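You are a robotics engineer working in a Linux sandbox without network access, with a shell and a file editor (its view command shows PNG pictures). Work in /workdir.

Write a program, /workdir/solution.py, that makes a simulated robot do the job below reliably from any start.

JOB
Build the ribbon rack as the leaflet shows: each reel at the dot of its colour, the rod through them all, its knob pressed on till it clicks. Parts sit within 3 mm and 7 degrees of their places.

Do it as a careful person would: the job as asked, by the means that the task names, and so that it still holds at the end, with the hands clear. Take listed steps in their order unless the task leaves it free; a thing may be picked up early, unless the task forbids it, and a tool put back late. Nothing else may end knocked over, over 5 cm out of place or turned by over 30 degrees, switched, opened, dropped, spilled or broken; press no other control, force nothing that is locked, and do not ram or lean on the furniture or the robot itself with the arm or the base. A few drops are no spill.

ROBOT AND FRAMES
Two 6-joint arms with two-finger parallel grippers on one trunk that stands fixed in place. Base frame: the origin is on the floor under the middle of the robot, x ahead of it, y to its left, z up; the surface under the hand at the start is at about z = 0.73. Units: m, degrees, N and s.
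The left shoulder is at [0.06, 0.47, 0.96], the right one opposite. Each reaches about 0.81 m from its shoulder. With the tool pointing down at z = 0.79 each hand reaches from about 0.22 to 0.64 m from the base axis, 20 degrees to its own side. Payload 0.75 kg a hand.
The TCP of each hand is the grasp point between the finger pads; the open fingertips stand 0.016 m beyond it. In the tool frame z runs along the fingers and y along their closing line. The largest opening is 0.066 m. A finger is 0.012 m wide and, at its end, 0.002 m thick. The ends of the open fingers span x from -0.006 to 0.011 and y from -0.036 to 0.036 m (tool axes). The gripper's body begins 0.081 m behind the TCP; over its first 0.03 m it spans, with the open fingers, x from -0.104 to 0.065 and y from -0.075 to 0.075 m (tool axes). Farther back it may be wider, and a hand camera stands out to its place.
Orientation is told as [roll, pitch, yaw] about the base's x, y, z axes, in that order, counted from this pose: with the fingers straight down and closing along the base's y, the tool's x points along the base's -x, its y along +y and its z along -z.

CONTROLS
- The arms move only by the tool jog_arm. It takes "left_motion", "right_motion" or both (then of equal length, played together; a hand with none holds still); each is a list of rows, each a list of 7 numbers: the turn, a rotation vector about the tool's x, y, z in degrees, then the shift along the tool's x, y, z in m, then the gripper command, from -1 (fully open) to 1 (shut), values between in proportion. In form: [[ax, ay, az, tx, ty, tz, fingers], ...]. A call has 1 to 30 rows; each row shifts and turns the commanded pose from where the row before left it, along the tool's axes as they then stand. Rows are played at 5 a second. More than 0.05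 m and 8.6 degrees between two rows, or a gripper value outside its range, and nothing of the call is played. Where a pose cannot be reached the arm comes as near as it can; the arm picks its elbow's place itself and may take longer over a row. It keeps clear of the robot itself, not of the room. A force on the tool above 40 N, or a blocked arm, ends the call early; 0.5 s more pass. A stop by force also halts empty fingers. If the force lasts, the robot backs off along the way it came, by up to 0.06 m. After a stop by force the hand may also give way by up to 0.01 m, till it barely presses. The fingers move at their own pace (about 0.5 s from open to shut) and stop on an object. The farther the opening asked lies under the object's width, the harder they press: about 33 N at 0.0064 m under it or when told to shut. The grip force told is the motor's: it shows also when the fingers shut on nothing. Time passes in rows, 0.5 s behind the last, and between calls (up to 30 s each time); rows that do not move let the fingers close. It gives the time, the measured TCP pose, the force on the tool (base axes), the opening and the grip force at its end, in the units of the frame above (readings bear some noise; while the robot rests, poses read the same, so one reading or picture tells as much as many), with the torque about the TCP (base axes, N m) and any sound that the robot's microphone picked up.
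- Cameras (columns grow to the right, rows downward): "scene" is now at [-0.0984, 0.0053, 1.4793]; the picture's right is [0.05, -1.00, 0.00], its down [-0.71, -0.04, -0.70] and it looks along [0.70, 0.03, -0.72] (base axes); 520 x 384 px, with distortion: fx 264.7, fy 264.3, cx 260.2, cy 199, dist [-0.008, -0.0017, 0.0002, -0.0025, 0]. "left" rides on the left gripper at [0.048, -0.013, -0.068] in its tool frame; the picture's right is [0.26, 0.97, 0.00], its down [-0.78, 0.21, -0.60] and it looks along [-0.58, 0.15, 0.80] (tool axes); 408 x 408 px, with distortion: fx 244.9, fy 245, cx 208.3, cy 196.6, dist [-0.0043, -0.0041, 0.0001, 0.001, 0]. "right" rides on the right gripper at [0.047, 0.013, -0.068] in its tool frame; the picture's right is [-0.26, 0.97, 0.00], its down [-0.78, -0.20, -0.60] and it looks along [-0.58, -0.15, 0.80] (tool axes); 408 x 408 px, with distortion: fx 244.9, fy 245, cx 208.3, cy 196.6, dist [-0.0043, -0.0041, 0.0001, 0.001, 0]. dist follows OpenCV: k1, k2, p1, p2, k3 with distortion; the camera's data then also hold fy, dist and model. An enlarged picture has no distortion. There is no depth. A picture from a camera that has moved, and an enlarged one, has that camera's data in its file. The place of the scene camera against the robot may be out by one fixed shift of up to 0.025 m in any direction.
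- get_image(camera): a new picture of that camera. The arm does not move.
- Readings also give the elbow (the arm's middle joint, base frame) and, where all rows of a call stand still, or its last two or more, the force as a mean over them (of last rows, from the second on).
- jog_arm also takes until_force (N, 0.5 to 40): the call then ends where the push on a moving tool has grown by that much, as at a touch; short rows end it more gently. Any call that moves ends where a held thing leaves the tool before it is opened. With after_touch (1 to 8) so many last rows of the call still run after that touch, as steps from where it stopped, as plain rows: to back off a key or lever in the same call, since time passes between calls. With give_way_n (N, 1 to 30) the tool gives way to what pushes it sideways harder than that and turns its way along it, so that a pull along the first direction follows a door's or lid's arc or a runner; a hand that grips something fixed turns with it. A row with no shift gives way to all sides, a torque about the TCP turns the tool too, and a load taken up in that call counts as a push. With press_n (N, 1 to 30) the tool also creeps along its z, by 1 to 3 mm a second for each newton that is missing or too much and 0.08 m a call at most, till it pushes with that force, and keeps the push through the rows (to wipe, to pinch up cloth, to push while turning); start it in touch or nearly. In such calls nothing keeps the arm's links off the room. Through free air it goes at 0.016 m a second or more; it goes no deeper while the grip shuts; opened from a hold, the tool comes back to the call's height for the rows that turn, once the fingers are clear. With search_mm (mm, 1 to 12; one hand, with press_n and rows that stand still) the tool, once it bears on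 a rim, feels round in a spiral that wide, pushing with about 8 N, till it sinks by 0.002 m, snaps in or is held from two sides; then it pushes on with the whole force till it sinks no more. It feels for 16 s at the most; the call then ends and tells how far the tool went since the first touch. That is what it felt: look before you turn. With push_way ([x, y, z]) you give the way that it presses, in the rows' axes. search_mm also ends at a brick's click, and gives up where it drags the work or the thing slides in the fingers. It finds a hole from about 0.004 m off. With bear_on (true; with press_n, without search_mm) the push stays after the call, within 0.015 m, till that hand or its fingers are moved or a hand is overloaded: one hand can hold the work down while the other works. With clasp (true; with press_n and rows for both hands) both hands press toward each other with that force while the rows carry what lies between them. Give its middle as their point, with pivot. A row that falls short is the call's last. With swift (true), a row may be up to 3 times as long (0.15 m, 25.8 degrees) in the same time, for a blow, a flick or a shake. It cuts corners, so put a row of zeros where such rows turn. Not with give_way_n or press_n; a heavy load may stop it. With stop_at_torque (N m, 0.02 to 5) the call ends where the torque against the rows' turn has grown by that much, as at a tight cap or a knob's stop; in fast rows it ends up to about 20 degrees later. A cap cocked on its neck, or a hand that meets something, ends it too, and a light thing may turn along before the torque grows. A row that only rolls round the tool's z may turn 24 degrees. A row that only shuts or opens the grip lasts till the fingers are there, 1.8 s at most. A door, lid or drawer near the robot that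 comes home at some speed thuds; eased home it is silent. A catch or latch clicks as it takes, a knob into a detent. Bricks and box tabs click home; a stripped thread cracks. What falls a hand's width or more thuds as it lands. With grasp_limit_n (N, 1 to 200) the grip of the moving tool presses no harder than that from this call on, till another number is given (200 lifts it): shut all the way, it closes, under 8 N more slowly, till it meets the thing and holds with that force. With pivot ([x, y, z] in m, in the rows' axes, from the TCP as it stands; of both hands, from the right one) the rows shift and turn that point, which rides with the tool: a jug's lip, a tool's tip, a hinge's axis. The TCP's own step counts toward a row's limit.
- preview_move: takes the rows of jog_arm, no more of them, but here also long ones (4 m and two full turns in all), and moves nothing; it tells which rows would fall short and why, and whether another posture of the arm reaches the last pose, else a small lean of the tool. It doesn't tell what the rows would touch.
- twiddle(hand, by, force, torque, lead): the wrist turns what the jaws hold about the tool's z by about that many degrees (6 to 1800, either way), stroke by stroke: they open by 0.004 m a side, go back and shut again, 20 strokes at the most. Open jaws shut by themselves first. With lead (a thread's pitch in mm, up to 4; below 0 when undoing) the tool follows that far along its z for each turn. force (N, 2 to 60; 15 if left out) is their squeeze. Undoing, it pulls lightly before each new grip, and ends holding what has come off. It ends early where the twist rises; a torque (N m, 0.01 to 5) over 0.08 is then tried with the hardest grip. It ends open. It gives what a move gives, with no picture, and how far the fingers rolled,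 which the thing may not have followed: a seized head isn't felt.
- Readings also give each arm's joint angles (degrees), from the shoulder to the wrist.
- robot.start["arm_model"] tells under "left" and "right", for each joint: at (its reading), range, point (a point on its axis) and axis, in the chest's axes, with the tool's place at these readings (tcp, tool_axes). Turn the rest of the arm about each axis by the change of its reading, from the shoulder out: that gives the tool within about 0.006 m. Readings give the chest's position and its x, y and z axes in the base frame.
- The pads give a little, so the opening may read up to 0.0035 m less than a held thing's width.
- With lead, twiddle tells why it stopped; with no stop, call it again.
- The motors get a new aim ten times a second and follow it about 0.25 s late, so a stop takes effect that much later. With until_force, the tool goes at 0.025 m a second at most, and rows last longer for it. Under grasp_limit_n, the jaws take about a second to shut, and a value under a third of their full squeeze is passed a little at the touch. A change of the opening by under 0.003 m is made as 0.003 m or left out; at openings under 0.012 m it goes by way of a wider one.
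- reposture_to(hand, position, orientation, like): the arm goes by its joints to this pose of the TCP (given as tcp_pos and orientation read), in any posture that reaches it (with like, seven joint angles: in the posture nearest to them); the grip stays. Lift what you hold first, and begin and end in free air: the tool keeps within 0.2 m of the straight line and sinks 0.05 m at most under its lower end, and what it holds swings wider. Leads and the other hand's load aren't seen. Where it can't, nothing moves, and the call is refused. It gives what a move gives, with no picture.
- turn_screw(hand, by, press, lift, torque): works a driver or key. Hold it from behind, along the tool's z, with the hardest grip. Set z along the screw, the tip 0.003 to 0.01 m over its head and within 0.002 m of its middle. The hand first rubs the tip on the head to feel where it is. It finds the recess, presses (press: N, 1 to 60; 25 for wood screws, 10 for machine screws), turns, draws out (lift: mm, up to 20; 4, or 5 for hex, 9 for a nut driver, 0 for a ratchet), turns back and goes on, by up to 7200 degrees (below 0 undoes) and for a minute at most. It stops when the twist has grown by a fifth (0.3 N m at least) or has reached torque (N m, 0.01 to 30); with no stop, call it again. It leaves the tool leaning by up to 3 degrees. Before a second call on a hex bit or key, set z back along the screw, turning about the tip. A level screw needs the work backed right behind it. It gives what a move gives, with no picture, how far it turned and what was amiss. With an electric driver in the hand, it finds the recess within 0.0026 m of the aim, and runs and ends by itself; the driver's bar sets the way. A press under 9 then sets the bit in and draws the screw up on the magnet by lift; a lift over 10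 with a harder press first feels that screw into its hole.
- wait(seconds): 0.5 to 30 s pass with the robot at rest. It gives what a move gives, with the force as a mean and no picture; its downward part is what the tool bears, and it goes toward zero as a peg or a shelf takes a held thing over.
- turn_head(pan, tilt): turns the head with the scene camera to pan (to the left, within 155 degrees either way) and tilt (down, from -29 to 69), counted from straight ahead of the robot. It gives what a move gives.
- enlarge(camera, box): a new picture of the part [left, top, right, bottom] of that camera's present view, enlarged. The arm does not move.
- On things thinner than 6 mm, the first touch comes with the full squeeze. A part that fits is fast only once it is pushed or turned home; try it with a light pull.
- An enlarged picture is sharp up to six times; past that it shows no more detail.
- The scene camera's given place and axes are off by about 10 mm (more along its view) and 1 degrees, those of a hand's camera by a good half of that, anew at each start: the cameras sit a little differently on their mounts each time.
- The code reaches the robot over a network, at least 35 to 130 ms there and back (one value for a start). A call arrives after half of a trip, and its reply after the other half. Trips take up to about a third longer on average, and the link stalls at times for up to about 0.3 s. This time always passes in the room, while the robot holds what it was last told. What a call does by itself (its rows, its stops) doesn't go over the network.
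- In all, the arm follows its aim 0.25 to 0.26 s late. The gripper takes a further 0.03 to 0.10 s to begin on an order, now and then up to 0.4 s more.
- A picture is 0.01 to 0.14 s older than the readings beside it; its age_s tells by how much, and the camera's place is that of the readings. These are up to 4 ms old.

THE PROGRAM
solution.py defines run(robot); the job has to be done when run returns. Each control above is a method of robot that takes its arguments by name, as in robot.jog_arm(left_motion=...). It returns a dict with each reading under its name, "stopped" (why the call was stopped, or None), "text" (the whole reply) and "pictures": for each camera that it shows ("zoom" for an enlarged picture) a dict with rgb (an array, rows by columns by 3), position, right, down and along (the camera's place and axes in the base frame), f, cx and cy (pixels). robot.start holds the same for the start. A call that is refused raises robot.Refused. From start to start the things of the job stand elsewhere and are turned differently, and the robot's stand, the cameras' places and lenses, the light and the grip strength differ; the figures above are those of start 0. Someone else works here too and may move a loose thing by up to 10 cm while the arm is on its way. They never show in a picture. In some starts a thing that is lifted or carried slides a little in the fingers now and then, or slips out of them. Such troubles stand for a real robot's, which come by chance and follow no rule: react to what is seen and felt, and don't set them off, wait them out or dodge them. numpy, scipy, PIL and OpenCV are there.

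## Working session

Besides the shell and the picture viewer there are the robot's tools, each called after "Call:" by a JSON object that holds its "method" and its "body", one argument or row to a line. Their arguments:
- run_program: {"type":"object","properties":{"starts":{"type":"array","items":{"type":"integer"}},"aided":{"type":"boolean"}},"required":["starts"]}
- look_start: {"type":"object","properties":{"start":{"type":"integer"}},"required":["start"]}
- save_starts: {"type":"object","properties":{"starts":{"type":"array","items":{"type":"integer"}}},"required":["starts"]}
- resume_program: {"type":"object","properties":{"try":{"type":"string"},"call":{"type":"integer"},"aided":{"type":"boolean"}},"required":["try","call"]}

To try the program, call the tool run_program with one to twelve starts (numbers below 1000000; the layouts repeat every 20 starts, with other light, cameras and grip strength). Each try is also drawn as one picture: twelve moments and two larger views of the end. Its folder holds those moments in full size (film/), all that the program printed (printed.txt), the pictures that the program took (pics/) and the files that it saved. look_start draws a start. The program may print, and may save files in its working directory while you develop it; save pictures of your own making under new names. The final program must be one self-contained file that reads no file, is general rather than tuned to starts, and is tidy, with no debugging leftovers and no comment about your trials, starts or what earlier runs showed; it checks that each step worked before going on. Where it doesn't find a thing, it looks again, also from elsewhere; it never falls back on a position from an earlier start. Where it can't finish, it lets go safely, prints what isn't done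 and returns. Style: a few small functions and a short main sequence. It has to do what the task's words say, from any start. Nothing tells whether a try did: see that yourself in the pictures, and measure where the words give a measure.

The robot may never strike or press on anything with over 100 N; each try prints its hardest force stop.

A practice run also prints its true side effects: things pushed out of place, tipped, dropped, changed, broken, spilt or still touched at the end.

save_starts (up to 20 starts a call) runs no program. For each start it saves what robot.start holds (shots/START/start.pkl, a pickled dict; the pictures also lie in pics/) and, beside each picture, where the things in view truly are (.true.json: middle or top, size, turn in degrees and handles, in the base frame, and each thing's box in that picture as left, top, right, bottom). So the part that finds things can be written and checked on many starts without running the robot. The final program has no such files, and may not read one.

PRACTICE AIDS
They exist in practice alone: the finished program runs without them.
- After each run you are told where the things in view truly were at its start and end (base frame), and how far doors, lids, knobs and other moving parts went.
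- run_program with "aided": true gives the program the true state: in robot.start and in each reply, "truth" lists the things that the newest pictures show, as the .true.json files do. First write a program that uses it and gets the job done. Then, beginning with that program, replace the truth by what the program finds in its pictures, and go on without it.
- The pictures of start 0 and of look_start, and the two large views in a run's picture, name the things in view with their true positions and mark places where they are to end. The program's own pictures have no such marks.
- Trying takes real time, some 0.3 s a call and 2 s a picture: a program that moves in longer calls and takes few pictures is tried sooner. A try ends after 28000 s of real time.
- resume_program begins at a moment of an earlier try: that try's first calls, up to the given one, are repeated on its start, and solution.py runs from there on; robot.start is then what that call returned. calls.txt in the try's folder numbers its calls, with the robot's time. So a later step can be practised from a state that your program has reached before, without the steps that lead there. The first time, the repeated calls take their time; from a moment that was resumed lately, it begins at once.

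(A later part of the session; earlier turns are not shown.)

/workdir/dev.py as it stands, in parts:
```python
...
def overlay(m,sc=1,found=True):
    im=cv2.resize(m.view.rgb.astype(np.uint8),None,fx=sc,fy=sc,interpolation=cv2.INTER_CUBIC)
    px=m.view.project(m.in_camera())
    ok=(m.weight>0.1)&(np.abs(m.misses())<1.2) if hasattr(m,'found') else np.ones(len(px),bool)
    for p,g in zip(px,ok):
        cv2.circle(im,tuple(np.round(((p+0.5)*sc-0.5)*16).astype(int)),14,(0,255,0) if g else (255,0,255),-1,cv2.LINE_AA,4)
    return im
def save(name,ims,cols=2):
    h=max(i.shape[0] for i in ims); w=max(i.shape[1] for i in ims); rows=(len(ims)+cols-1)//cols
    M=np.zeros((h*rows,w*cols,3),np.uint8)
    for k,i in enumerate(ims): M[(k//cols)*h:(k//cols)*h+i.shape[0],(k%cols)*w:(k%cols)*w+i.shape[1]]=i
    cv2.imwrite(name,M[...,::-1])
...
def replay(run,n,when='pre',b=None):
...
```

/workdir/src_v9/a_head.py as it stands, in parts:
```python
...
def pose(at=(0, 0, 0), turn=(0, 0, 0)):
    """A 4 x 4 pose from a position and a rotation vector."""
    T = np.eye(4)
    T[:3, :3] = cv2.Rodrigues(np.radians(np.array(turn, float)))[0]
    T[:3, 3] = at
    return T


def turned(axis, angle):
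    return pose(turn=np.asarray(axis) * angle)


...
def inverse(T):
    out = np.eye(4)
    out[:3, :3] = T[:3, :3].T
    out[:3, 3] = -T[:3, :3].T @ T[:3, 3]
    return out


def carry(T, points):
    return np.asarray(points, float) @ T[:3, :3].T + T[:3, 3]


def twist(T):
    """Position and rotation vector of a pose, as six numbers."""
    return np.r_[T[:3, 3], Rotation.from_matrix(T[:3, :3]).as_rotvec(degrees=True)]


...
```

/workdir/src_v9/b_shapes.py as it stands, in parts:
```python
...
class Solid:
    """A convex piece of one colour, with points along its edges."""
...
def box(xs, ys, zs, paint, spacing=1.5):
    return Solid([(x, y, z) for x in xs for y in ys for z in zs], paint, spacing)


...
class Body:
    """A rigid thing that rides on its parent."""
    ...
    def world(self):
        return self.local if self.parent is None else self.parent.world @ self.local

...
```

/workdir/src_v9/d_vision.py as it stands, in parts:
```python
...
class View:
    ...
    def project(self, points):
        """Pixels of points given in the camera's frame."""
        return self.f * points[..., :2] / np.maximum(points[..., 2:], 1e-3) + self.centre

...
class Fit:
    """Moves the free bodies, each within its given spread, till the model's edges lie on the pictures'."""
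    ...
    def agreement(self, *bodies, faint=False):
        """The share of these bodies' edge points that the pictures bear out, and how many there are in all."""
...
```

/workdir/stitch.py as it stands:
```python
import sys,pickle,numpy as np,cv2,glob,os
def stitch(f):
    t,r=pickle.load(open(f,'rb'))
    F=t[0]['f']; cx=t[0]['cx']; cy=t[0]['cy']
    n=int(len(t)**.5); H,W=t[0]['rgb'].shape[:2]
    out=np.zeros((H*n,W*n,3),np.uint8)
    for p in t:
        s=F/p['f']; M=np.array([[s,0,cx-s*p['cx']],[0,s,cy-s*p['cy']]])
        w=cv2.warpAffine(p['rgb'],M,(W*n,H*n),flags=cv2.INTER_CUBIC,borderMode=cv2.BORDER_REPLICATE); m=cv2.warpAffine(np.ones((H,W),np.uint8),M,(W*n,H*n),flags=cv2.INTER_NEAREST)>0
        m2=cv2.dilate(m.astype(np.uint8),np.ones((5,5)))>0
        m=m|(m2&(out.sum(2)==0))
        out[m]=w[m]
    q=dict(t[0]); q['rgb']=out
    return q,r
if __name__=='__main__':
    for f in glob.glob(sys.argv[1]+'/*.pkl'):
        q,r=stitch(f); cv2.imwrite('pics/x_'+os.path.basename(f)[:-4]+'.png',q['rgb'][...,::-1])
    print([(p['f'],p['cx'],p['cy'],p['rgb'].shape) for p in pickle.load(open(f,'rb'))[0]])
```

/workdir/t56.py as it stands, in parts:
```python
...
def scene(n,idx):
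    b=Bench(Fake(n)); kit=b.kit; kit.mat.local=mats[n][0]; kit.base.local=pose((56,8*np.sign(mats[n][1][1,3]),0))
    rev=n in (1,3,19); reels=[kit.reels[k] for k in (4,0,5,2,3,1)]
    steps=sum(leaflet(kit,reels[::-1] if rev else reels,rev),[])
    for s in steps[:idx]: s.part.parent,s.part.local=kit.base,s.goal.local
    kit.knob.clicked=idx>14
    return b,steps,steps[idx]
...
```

```bash
cd /workdir; cat t57.py; cat t26.py | head -60; ls runs/057_start232/pics | wc -l
```

```text
"""plans for drops.pkl"""
from t56 import *
import time
def setup(d):
    b,steps,step=scene(d['n'],d['idx']); part=step.part; kit=b.kit
    part.parent,part.local=kit.mat,d['local']
    if (np.abs(carry(part.within(kit.base), part.middle)[:2]) < (62, 125)).all(): part.ride_on(kit.base)
    return b,steps,step
def test(d):
    b,steps,step=setup(d); part=step.part; kit=b.kit; t=time.time(); R=part.within(kit.base)
    legs='%d n%d #%d %s at %s up %s: '%(d['seed'],d['n'],d['idx'],part.name,carry(R,part.middle).round(0),R[2,:3].round(1))
    for _ in range(6):
        if part.sits(step.goal): break
        stops=[p for p in step.stops if not any(q.sits(p,8,180) for q in kit.parts if q is not part)]
        try: w=plan(b,part,step.goal,stops)
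        except Stuck: legs+='XXXX'; break
        legs+='%.0f%s a%d>%s | '%(w.cost,w.arm.name[0],w.grip.across,w.place.parent.name[0])
        part.parent,part.local=w.place.parent,w.place.local
    return legs+'%.0fs'%(time.time()-t)
if __name__=='__main__':
    D=pickle.load(open('drops.pkl','rb'))
    if len(sys.argv)>1: D=[D[int(a)] for a in sys.argv[1:]]
    with Pool(2) as p:
        for o in p.imap(test,D): print(o.replace('. ',' ').replace('.]',']'),flush=True)
from dev import *
def jogs(run):
    f=open(glob.glob(f'runs/{run}*/jogs.pkl')[0],'rb'); J=[]
    while True:
        try: J.append(pickle.load(f))
        except EOFError: return J
if __name__=='__main__':
    b,arm,free,s=replay('029',206,'post'); rail=b.kit.rails[1]
    print(twist(rail.local), twist(arm.hand.within(rail)))
    for j in jogs('029'):
        if 905<=j['c']<=917:
            for n,a in j['arms'].items():
                T=arm.tool(a['q']); print(j['c'],j['who'][2:5],len(a['rows']),'tip in rail',carry(inverse(rail.world)@T,(2.8,0,16)),'yaxis',(inverse(rail.world)@T)[:3,1],'open',a['opening'],'lag',a['rows'][-1]-a['q'],a['force'])
    print(a['q'])
592
```

```bash
cd /workdir && cat dev.py | head -70; cat t62.py | head -40; cat src/b_shapes.py | sed -n 1,140p
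```

```text
import sys,pickle,glob,os
for f in sorted(glob.glob('/workdir/src/[a-z]_*.py')): exec(compile(open(f).read(),f,'exec'))
from stitch import stitch
DBG=[]
def campose(p):
    T=np.eye(4); R=np.c_[p['right'],p['down'],p['along']]; u,_,v=np.linalg.svd(R); T[:3,:3]=u@v; T[:3,3]=np.array(p['position'])*1000; return T
def overlay(m,sc=1,found=True):
    im=cv2.resize(m.view.rgb.astype(np.uint8),None,fx=sc,fy=sc,interpolation=cv2.INTER_CUBIC)
    px=m.view.project(m.in_camera())
    ok=(m.weight>0.1)&(np.abs(m.misses())<1.2) if hasattr(m,'found') else np.ones(len(px),bool)
    for p,g in zip(px,ok):
        cv2.circle(im,tuple(np.round(((p+0.5)*sc-0.5)*16).astype(int)),14,(0,255,0) if g else (255,0,255),-1,cv2.LINE_AA,4)
    return im
def save(name,ims,cols=2):
    h=max(i.shape[0] for i in ims); w=max(i.shape[1] for i in ims); rows=(len(ims)+cols-1)//cols
    M=np.zeros((h*rows,w*cols,3),np.uint8)
    for k,i in enumerate(ims): M[(k//cols)*h:(k//cols)*h+i.shape[0],(k%cols)*w:(k%cols)*w+i.shape[1]]=i
    cv2.imwrite(name,M[...,::-1])
np.set_printoptions(precision=2,suppress=True,linewidth=170)
def plot(series,w=520,h=170,title=''):
    """series: list of (x,y,colour,line)"""
    im=np.full((h,w,3),255,np.uint8)
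    xs=np.concatenate([np.asarray(s[0],float) for s in series]); ys=np.concatenate([np.asarray(s[1],float) for s in series])
    x0,x1,y0,y1=np.nanmin(xs),np.nanmax(xs),np.nanmin(ys),np.nanmax(ys)
    P=lambda x,y:(int(45+(x-x0)/(x1-x0+1e-9)*(w-55)),int(h-18-(y-y0)/(y1-y0+1e-9)*(h-28)))
    if y0<0<y1: cv2.line(im,P(x0,0),P(x1,0),(200,200,200))
    if x0<0<x1: cv2.line(im,P(0,y0),P(0,y1),(200,200,200))
    for x,y,c,l in series:
        p=[P(a,b) for a,b in zip(x,y) if np.isfinite(b)]
        if l: cv2.polylines(im,[np.array(p)],False,c,1,cv2.LINE_AA)
        else:
            for q in p: cv2.circle(im,q,2,c,-1)
    for t,q in (('%.2f'%y1,(0,12)),('%.2f'%y0,(0,h-18)),('%.1f'%x0,(45,h-3)),('%.1f'%x1,(w-45,h-3)),(title,(w//2,12))): cv2.putText(im,t,q,0,0.38,(0,0,0))
    cv2.rectangle(im,(0,0),(w-1,h-1),(180,180,180)); return im
import json,re
def loadpic(f):
    j=json.load(open(f[:-4]+'.json')); j['rgb']=cv2.imread(f)[...,::-1].copy(); return j
class Fake:
    def __init__(s,n=0): s.start=pickle.load(open('/workdir/shots/%d/start.pkl'%n,'rb'))
    def enlarge(s,camera,box):
        p=s.start['pictures'][camera]; v=View(p,None); k=408/(box[2]-box[0])
        rgb=cv2.resize(v.rgb[box[1]:box[3],box[0]:box[2]],(408,408),interpolation=cv2.INTER_CUBIC).clip(0,255)
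        return dict(pictures=dict(zoom=dict(rgb=rgb,f=v.f*k,cx=(p['cx']-box[0]+0.5)*k-0.5,cy=(p['cy']-box[1]+0.5)*k-0.5)))
    def wait(s,**k): return s.start
    def get_image(s,camera): return s.start
def every(b): return [b.kit.table]+b.kit.things+[x for a in b.arms for x in a.bodies+a.limbs]+[b.head]+[x for a in b.arms for x in (a.camera,a.grasp)]
OLD='unknown mat wood slot white brown steel black hole dot red pink yellow green blue purple'.split()
@cache
def states(run):
    f=open(glob.glob(f'/workdir/runs/{run}*/states.pkl')[0],'rb'); out={}
    while True:
        try: s=pickle.load(f); out[s['n']]=s
        except EOFError: return out
def replay(run,n,when='pre',b=None):
    s=states(run)[n]; b=b or Bench(Fake()); E=every(b); old=len(E)!=len(s['pre'])
    if old: E.remove(b.kit.holders)
    else:
        b.lost=[E[k] for k in s['lost']]
        for a,e in zip(b.arms,s['errors']): a.errors=e.copy()
    for x,T,p,ps in zip(E,s[when],s['parent'],s['paints']):
        x.local=T.copy(); x.parent=E[p] if p>=0 else None
        if len(ps)==len(x.solids) and x.name!='knob':
            for so,q in zip(x.solids,ps): so.paint=PAINT_NAMES.index(OLD[q]) if old else q
    for a,h in zip(b.arms,s['held']): a.held=E[h] if h>=0 else None
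    fs=sorted(glob.glob(glob.glob(f'/workdir/runs/{run}*')[0]+'/pics/*.png'),key=lambda f:int(re.findall(r'\d+',os.path.basename(f))[0]))
    first=[k for k,f in enumerate(fs[:8]) if 'left' in f and 'right' in fs[k+1] and 'scene' in fs[k+2]][0]
    cams={c.name:c for c in (b.head,b.left.camera,b.right.camera)}
    b.views=[View(loadpic(fs[first+s['pic']+k]),cams[c]) for k,c in enumerate(s['cams'])]
    return b,(b.left if s['arm']=='left' else b.right),{E[k]:v for k,v in s['free'].items()},s
"""mat finder benchmark on all saved starts"""
from dev import *
from multiprocessing import Pool
import time
def truth(n):
    t=json.load(open(f'shots/{n}/pics/000_scene.true.json')); t=t if isinstance(t,list) else t.get('things',t)
    return t
def true_mat(n):
    t=truth(n); rod=[x for x in t if 'rod' in x['name']][0]; base=[x for x in t if 'base' in x['name']][0]
    T=pose(np.array(rod['centre'])*1000,(0,0,rod['yaw']-180))@pose((50.4,.5,-16))
    B=inverse(T)@pose(np.array(base['centre'])*1000-(0,0,20),(0,0,(base['yaw']+180)%180-90))
    return T,B
def one(n):
    b=Bench(Fake(n)); t=time.time(); T,B=true_mat(n); keep=[]
    ag=Fit.agreement
    def spy(s,*a,**k): r=ag(s,*a,**k); keep.append(r); return r
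    Fit.agreement=spy
    ok=b.find_mat(); a=max(keep); ok2=b.find_base(); Fit.agreement=ag
    e=twist(b.kit.mat.local)[[0,1,5]]-twist(T)[[0,1,5]]; eb=twist(b.kit.base.local)[[0,1,5]]-twist(B)[[0,1,5]]
    return n,ok,a,twist(T)[[0,1,5]],e,ok2,keep[-1],eb,time.time()-t,np.array(b.dbg)
if __name__=='__main__':
    ns=[int(a) for a in sys.argv[1:]] or sorted(map(int,os.listdir('shots')))
    with Pool(2) as p: R=p.map(one,ns,1)
    for r in R:
        if len(ns)<10 or not r[1] or r[2][0]<.6 or np.abs(r[4]).max()>40 or not r[5] or np.abs(r[7]).max()>5: print(r[0],r[1],'%.2f %d'%r[2],r[3].round(),r[4].round(1),r[5],'%.2f %d'%r[6],r[7].round(1),r[9])
    print('mat range',np.min([r[3] for r in R],0),np.max([r[3] for r in R],0),'err sd',np.std([r[4] for r in R if r[1]],0),'max',np.abs([r[4] for r in R if r[1]]).max(0),'agree',np.percentile([r[2][0] for r in R],[0,5,25,50]),'t',np.mean([r[8] for r in R]))
# ---------------------------------------------------------------- shapes

PAINTS = {
    'unknown': (128, 128, 128), 'hole': (128, 128, 128), 'dot': (128, 128, 128), 'mat': (69, 74, 87),
    'wood': (179, 137, 91), 'brown': (92, 60, 43), 'black': (45, 38, 34), 'slot': (55, 39, 23),
    'white': (172, 152, 132), 'steel': (178, 162, 149), 'red': (167, 58, 50), 'pink': (195, 114, 124),
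    'yellow': (205, 156, 53), 'green': (76, 114, 69), 'blue': (66, 82, 130), 'purple': (114, 70, 117),
}
PAINT_NAMES = list(PAINTS)
PAINT_LOGS = np.log(np.array(list(PAINTS.values())) + 25)
UNKNOWN, HOLE, DOT, MAT, WOOD, BROWN, BLACK = range(7)


class Solid:
    """A convex piece of one colour, with points along its edges."""

    def __init__(self, corners, paint, spacing=1.5):
        corners = np.array(corners, float)
        hull = ConvexHull(corners)
        self.paint = PAINT_NAMES.index(paint)
        self.corners = corners[hull.vertices]
        self.planes = hull.equations[np.unique(hull.equations.round(4) + 0.0, axis=0, return_index=True)[1]]
        self.middle = (corners.min(0) + corners.max(0)) / 2
        self.radius = np.linalg.norm(corners - self.middle, axis=1).max()
        edges = []
        for i, face in enumerate(hull.simplices):
            for k, j in enumerate(hull.neighbors[i]):
                first, second = hull.equations[i, :3], hull.equations[j, :3]
                if j < i or first @ second > 0.9999:
                    continue
                a, b = corners[np.delete(face, k)]
                length = np.linalg.norm(b - a)
                if length > 0.5:
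                    n = int(np.ceil(length / spacing))
                    points = a + np.outer((np.arange(n) + 0.5) / n, b - a)
                    edges.append(np.c_[points, np.tile(np.r_[(b - a) / length, first, second], (n, 1))])
        self.edges = np.vstack(edges)
        self.cloud = np.vstack([self.corners, self.edges[:, :3]])
        self.cloud = self.cloud[np.unique(np.floor(self.cloud / 4), axis=0, return_index=True)[1]]

    def hit(self, eye, rays):
        """Distances along the rays to the solid, and the faces that they meet."""
        slope = rays @ self.planes[:, :3].T
        with np.errstate(divide='ignore', invalid='ignore'):
            t = -(self.planes[:, :3] @ eye + self.planes[:, 3]) / slope
        entries = np.where(slope < 0, t, -np.inf)
        face = entries.argmax(1)
        near = entries[np.arange(len(rays)), face]
        far = np.where(slope >= 0, t, np.inf).min(1)
        return np.where((near < far) & (near > 0), near, np.inf), face


def box(xs, ys, zs, paint, spacing=1.5):
    return Solid([(x, y, z) for x in xs for y in ys for z in zs], paint, spacing)


def prism(outline, ys, paint):
    """An outline in x and z, drawn out along y."""
    return Solid([(x, y, z) for x, z in outline for y in ys], paint)


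def lathe(profile, paint, axis='y', at=(0, 0, 0), sides=32):
    """A round piece from (place along the axis, radius) pairs."""
    a = (np.arange(sides) + 0.5) * 2 * np.pi / sides
    grow = 2 / (1 + np.cos(np.pi / sides))
    points = np.vstack([np.c_[r * grow * np.cos(a), np.full(sides, s), r * grow * np.sin(a)] for s, r in profile])
    return Solid((points if axis == 'y' else points[:, [0, 2, 1]]) + at, paint)


class Body:
    """A rigid thing that rides on its parent."""

    def __init__(self, name, solids=(), parent=None, local=None):
        self.name, self.parent = name, parent
        self.local = np.eye(4) if local is None else local
        self.solids = list(solids)
        drawn = [s.edges for s in self.solids if s.paint != UNKNOWN]
        self.edges = np.vstack(drawn) if drawn else np.zeros((0, 12))
        self.middles = np.array([s.middle for s in self.solids]).reshape(-1, 3)
        self.radii = np.array([s.radius for s in self.solids])

    @property
    def world(self):
        return self.local if self.parent is None else self.parent.world @ self.local

    def within(self, other):
        return inverse(other.world) @ self.world

    def ride_on(self, parent):
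        self.local, self.parent = self.within(parent), parent

    def rides_on(self, other):
        return self is other or (self.parent is not None and self.parent.rides_on(other))


def cast(bodies, frame, rays):
    """Distance, paint, face normal and id of the solids that rays from a frame's origin meet."""
    rays = unit(rays)
    depth, normal = np.full(len(rays), np.inf), np.zeros((len(rays), 3))
    paint, owner = np.full(len(rays), UNKNOWN), np.zeros(len(rays), np.int64)
    for body in bodies:
        T = inverse(body.world) @ frame
        eye, local = T[:3, 3], rays @ T[:3, :3].T
        offsets = body.middles - eye
        grazing = (offsets ** 2).sum(1) - body.radii ** 2
        near = offsets @ local.T > np.where(grazing > 0, np.sqrt(np.abs(grazing)), -np.inf)[:, None]
        for solid, mask in zip(body.solids, near):
            which = np.flatnonzero(mask)
            if len(which):
                t, face = solid.hit(eye, local[which])
                closer = t < depth[which]
                which = which[closer]
                depth[which], paint[which], owner[which] = t[closer], solid.paint, id(solid)
                normal[which] = solid.planes[face[closer], :3] @ T[:3, :3]
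    return depth, paint, normal, owner


class Bulk:
    """Bodies frozen in one frame, to measure how near they come to others."""

    def __init__(self, bodies, frame=np.eye(4)):
        placed = [(inverse(frame) @ body.world, solid) for body in bodies for solid in body.solids]
        self.planes = [solid.planes @ inverse(T) for T, solid in placed]
        self.middles = np.array([carry(T, solid.middle) for T, solid in placed])
        self.radii = np.array([solid.radius for _, solid in placed])
        self.corners = np.vstack([carry(T, solid.corners[::len(solid.corners) // 24 + 1]) for T, solid in placed])
        self.cloud = np.vstack([carry(T, solid.cloud) for T, solid in placed])

    def distance(self, points, most):
        squares = (points ** 2).sum(1) - 2 * self.middles @ points.T + (self.middles ** 2).sum(1)[:, None]
        near = squares < (self.radii[:, None] + most) ** 2
        for k in np.flatnonzero(near.any(1)):
            most = min(most, (points[near[k]] @ self.planes[k][:, :3].T + self.planes[k][:, 3]).max(1).min())
        return most

    def gap(self, T, other, most=12):
        """The distance to the other bulk when this one's frame is at T, up to `most`."""
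        return self.distance(carry(inverse(T), other.cloud), other.distance(carry(T, self.corners), most))
```

```bash
cd /workdir && ls runs/058_start246/pics | head -70 | tr '\n' ' '; python3 - <<'E'
import glob,cv2,numpy as np
ims=[]
for s in range(300,312):
    im=cv2.imread(glob.glob(f'/workdir/shots/{s}/pics/*scene.png')[0]); ims.append(cv2.resize(im[70:290,130:400],None,fx=1.5,fy=1.5,interpolation=cv2.INTER_CUBIC))
cv2.imwrite('/workdir/pics/leaf.png',np.vstack([np.hstack(ims[i:i+4]) for i in (0,4,8)]))
E
```

```text
000_left.json 000_left.png 000_right.json 000_right.png 000_scene.json 000_scene.png 002_left.json 002_left.png 003_right.json 003_right.png 004_scene.json 004_scene.png 005_scene.json 005_scene.png 006_zoom.json 006_zoom.png 010_left.json 010_left.png 012_left.json 012_left.png 015_left.json 015_left.png 018_left.json 018_left.png 020_left.json 020_left.png 024_right.json 024_right.png 026_right.json 026_right.png 029_right.json 029_right.png 032_right.json 032_right.png 034_right.json 034_right.png 035_zoom.json 035_zoom.png 038_left.json 038_left.png 039_zoom.json 039_zoom.png 041_left.json 041_left.png 042_zoom.json 042_zoom.png 045_left.json 045_left.png 046_zoom.json 046_zoom.png 050_left.json 050_left.png 051_right.json 051_right.png 054_right.json 054_right.png 074_zoom.json 074_zoom.png 080_left.json 080_left.png 081_right.json 081_right.png 083_right.json 083_right.png 089_right.json 089_right.png 096_right.json 096_right.png 097_zoom.json 097_zoom.png 
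```

View /workdir/pics/leaf.png

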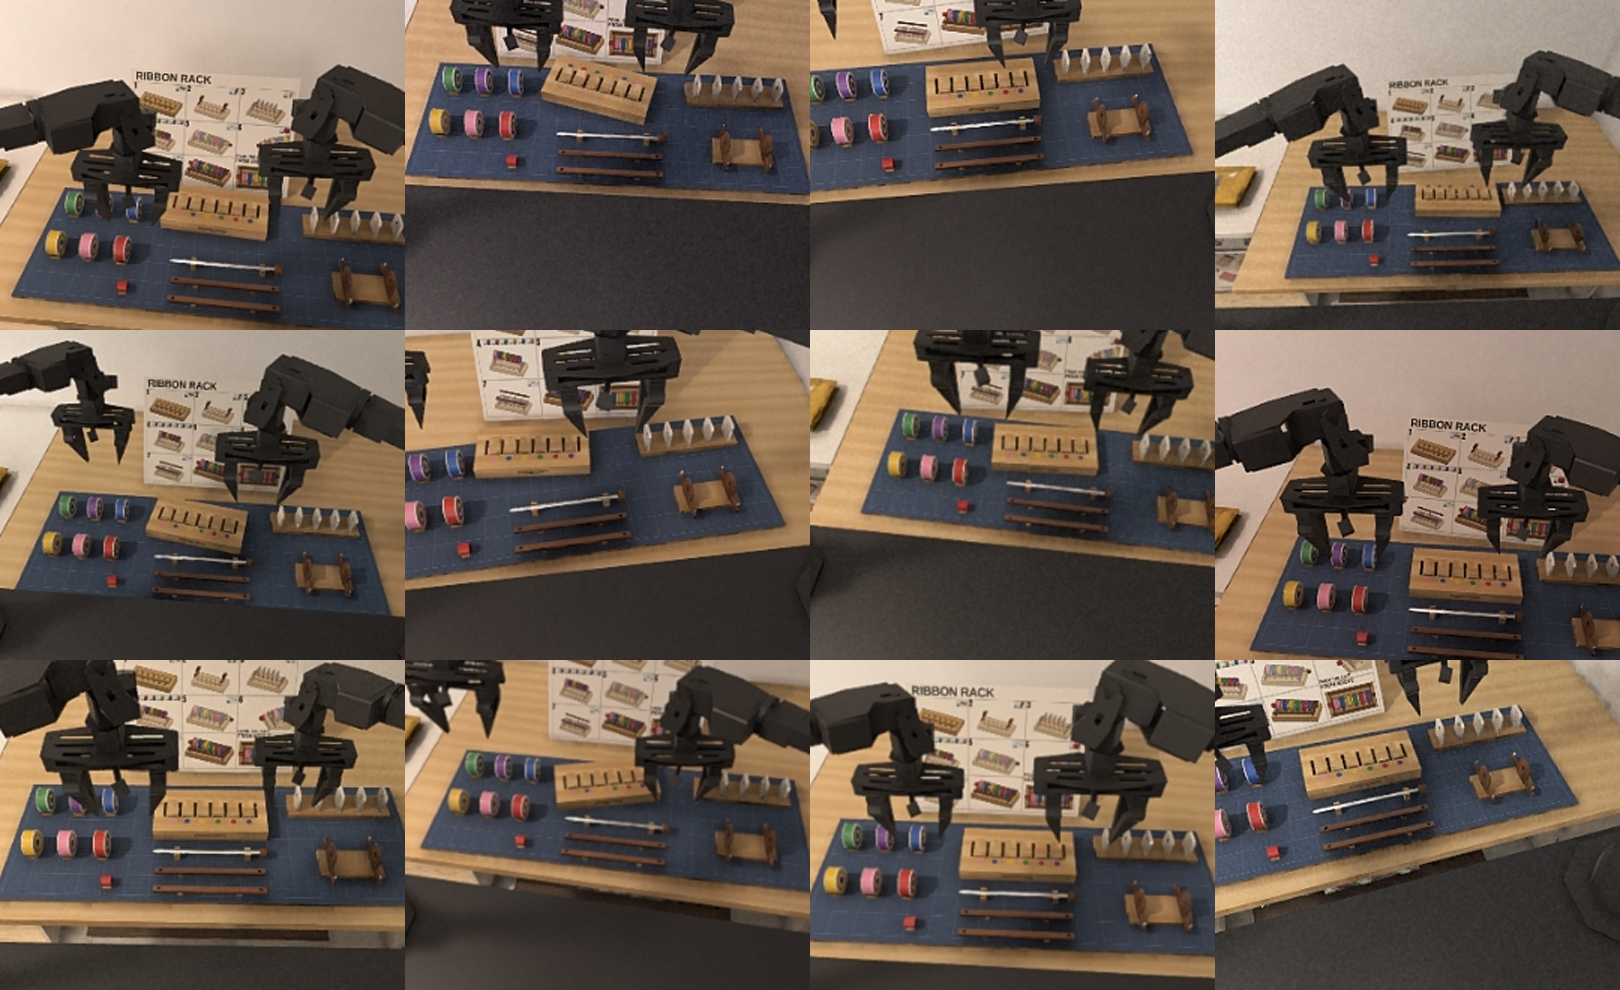

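```bash
cd /workdir && cat > t71.py <<'E'
from dev import *
run='057_start232'
ims=[]
for n in (91,92,100,104):
    b,arm,free,s=replay(run,n,'post')
    print(n,s['cams'],twist(b.kit.mat.world))
    for v in b.views[1:]: ims.append(v.rgb.clip(0,255).astype(np.uint8))
save('pics/leaf2.png',ims[:9],3)
E
python3 t71.py
```

```text
91 ['left', 'scene', 'left', 'right'] [384.28  18.9  739.    -0.    -0.    -0.98]
92 ['left', 'scene', 'left', 'right'] [384.28  18.9  739.    -0.    -0.    -0.98]
100 ['left', 'scene', 'left', 'right'] [384.28  18.9  739.    -0.    -0.    -0.98]
104 ['left', 'scene', 'left', 'right'] [384.28  18.9  739.    -0.    -0.    -0.98]
```

View /workdir/pics/leaf2.png

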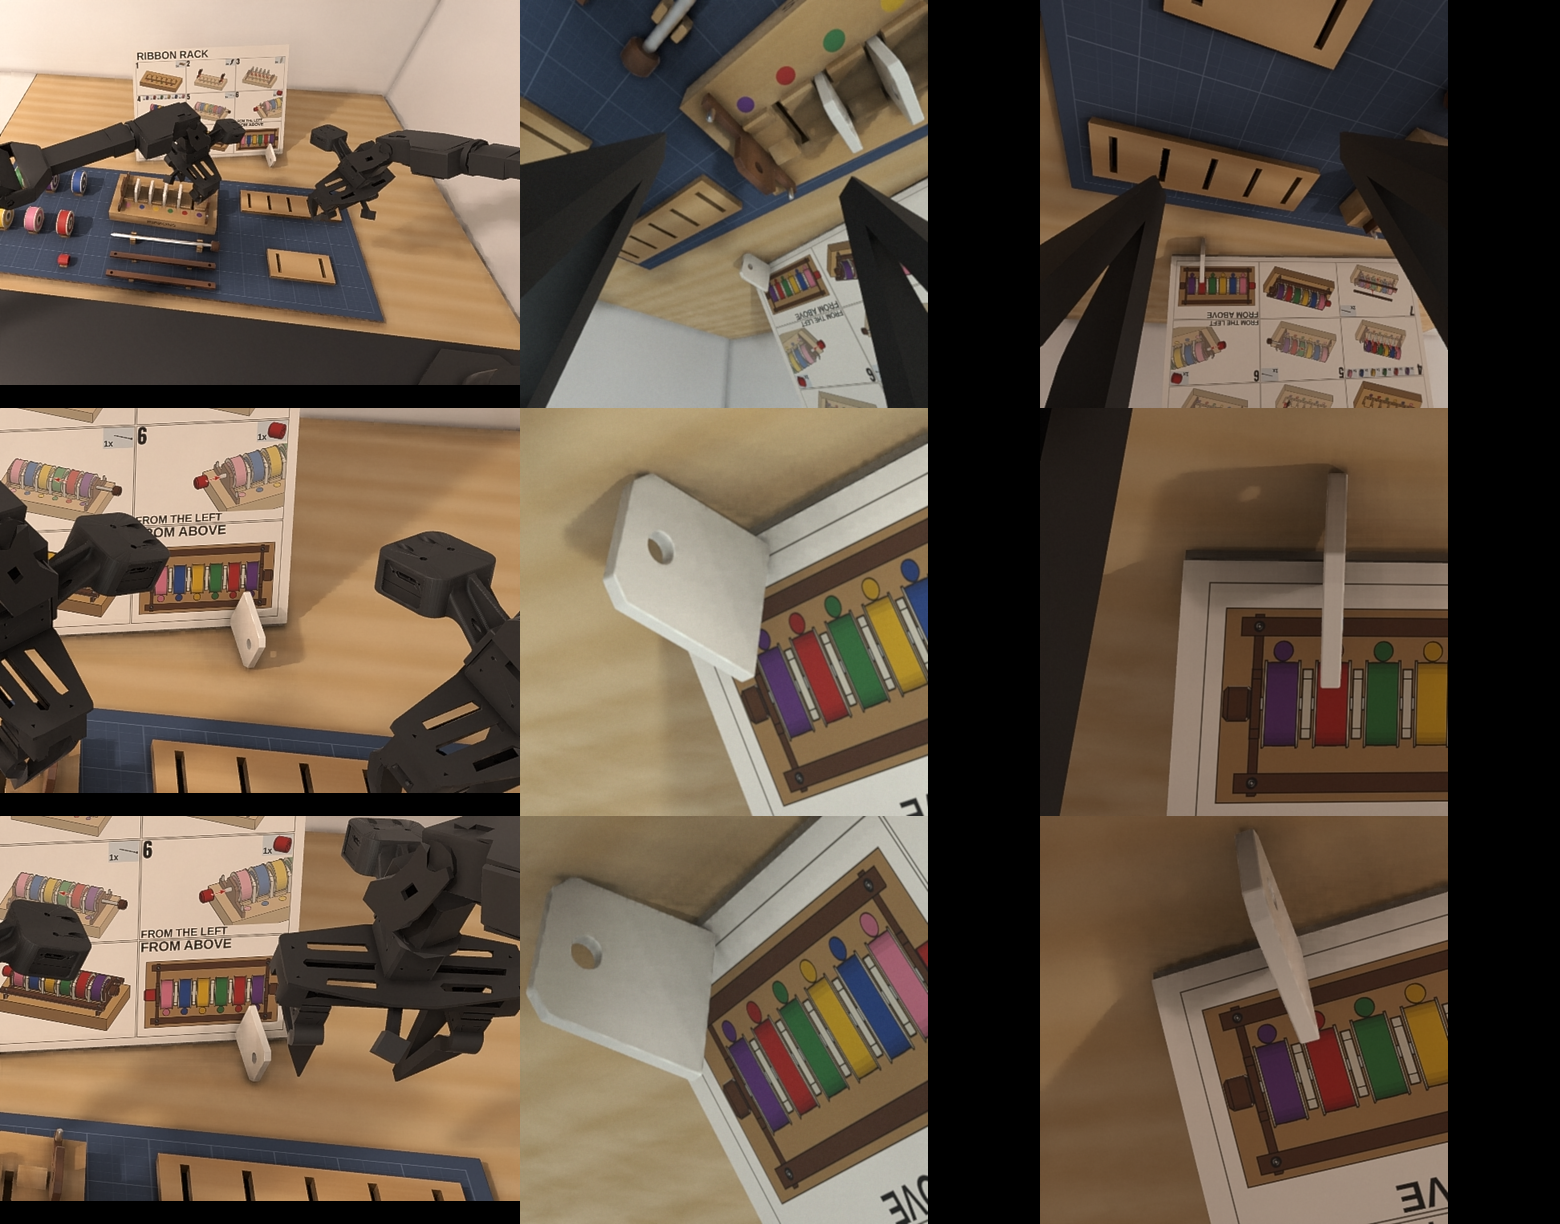

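```bash
cd /workdir && cat > t72.py <<'E'
from dev import *
from scipy.optimize import least_squares
run='057_start232'
b,arm,free,s=replay(run,91,'post'); v=b.views[1]; vr=b.views[3]; mat=b.kit.mat
def model(p):
    x,y,yaw,lean,w,h=p; T=mat.world@pose((x,y,-9),(0,0,yaw))@turned(Y,lean)
    return carry(T,[(0,-w/2,0),(0,w/2,0),(0,w/2,h),(0,-w/2,h)])
def res(p):
    P=model(p)
    return np.r_[(v.project(carry(inverse(v.camera.world),P))-[(283,160.5),(135,162),(135,46.5),(289.5,45.5)]).ravel(),vr.project(carry(inverse(vr.camera.world),P[0]))-(131.5,256)]
r=least_squares(res,(280,-50,0,15,400,280)); print(r.x,r.fun)
def sheet(w,h,lean):
    T=turned(Y,lean)
    return [Solid(carry(T,[(x,y,z) for x in (0,4) for y in (-w/2,w/2) for z in (1,h)]),'white',3),Solid(carry(T,[(x,y,z) for x in (-.1,0.1) for y in (-w/2+9,w/2-9) for z in (9,h+1)]),'unknown',30)]
ims=[];views=[]
for n in (91,92,100,104):
    b,arm,free,s=replay(run,n,'post')
    for w in (r.x[4]-6,r.x[4]-3,r.x[4],r.x[4]+3):
        L=Body('l',sheet(w,r.x[5],r.x[3]),b.kit.mat,pose((r.x[0],r.x[1],-9),(0,0,r.x[2])))
        b.kit.table=Body('table',[box((-185, 520), (-500, 460), (-40, -9), 'wood', 500)],b.kit.mat)
        f=Fit(b.views,b.bodies+[L],{L:[5,5,3,.1,3,3]},[L]); print(n,w,twist(L.local),f.agreement())
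    if n==91: ims+=[overlay(m,1.3) for m in f.marks]
save('pics/leaf3.png',ims,2)
E
python3 t72.py
```

```text
[ 252.08 -105.21   10.     31.5   418.53  306.78] [-0.68 -4.92  1.63 -1.89 -1.54  1.34  0.01 -1.31 -0.11 -5.26]
91 412.52801496149 [ 250.89 -108.68   -4.09    0.1    -1.35   11.72] (np.float64(0.8628318584070797), np.int64(226))
91 415.52801496149 [ 250.57 -107.22   -4.08    0.1    -1.34   11.71] (np.float64(0.8699551569506726), np.int64(223))
91 418.52801496149 [ 250.19 -105.62   -4.04    0.18   -1.84   11.79] (np.float64(0.8968609865470852), np.int64(223))
91 421.52801496149 [ 250.25 -104.39   -4.27    0.07   -1.17   11.66] (np.float64(0.8959276018099548), np.int64(221))
92 412.52801496149 [ 251.16 -107.69   -4.46    0.13   -1.71   11.6 ] (np.float64(0.6360153256704981), np.int64(261))
92 415.52801496149 [ 250.16 -106.5    -3.36    0.16   -1.92   12.  ] (np.float64(0.8076923076923077), np.int64(260))
92 418.52801496149 [ 249.9  -105.02   -3.39    0.16   -1.94   12.  ] (np.float64(0.8038461538461539), np.int64(260))
92 421.52801496149 [ 249.4  -103.55   -3.54    0.14   -1.6    11.92] (np.float64(0.7241379310344828), np.int64(261))
100 412.52801496149 [ 252.8  -110.06   -5.81    0.05   -0.96   11.34] (np.float64(0.688), np.int64(250))
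100 415.52801496149 [ 252.51 -108.59   -5.81    0.05   -0.96   11.34] (np.float64(0.688), np.int64(250))
100 418.52801496149 [ 252.21 -107.12   -5.81    0.05   -0.96   11.34] (np.float64(0.688), np.int64(250))
100 421.52801496149 [ 251.93 -105.65   -5.81    0.05   -0.97   11.34] (np.float64(0.6892430278884463), np.int64(251))
104 412.52801496149 [ 250.77 -106.75   -4.12    0.3    -3.47   11.76] (np.float64(0.6160337552742616), np.int64(237))
104 415.52801496149 [ 250.44 -105.28   -4.1     0.29   -3.42   11.76] (np.float64(0.6092436974789915), np.int64(238))
104 418.52801496149 [ 250.13 -103.81   -4.1     0.29   -3.43   11.76] (np.float64(0.6050420168067226), np.int64(238))
104 421.52801496149 [ 249.84 -102.35   -4.11    0.29   -3.43   11.76] (np.float64(0.6092436974789915), np.int64(238))
```

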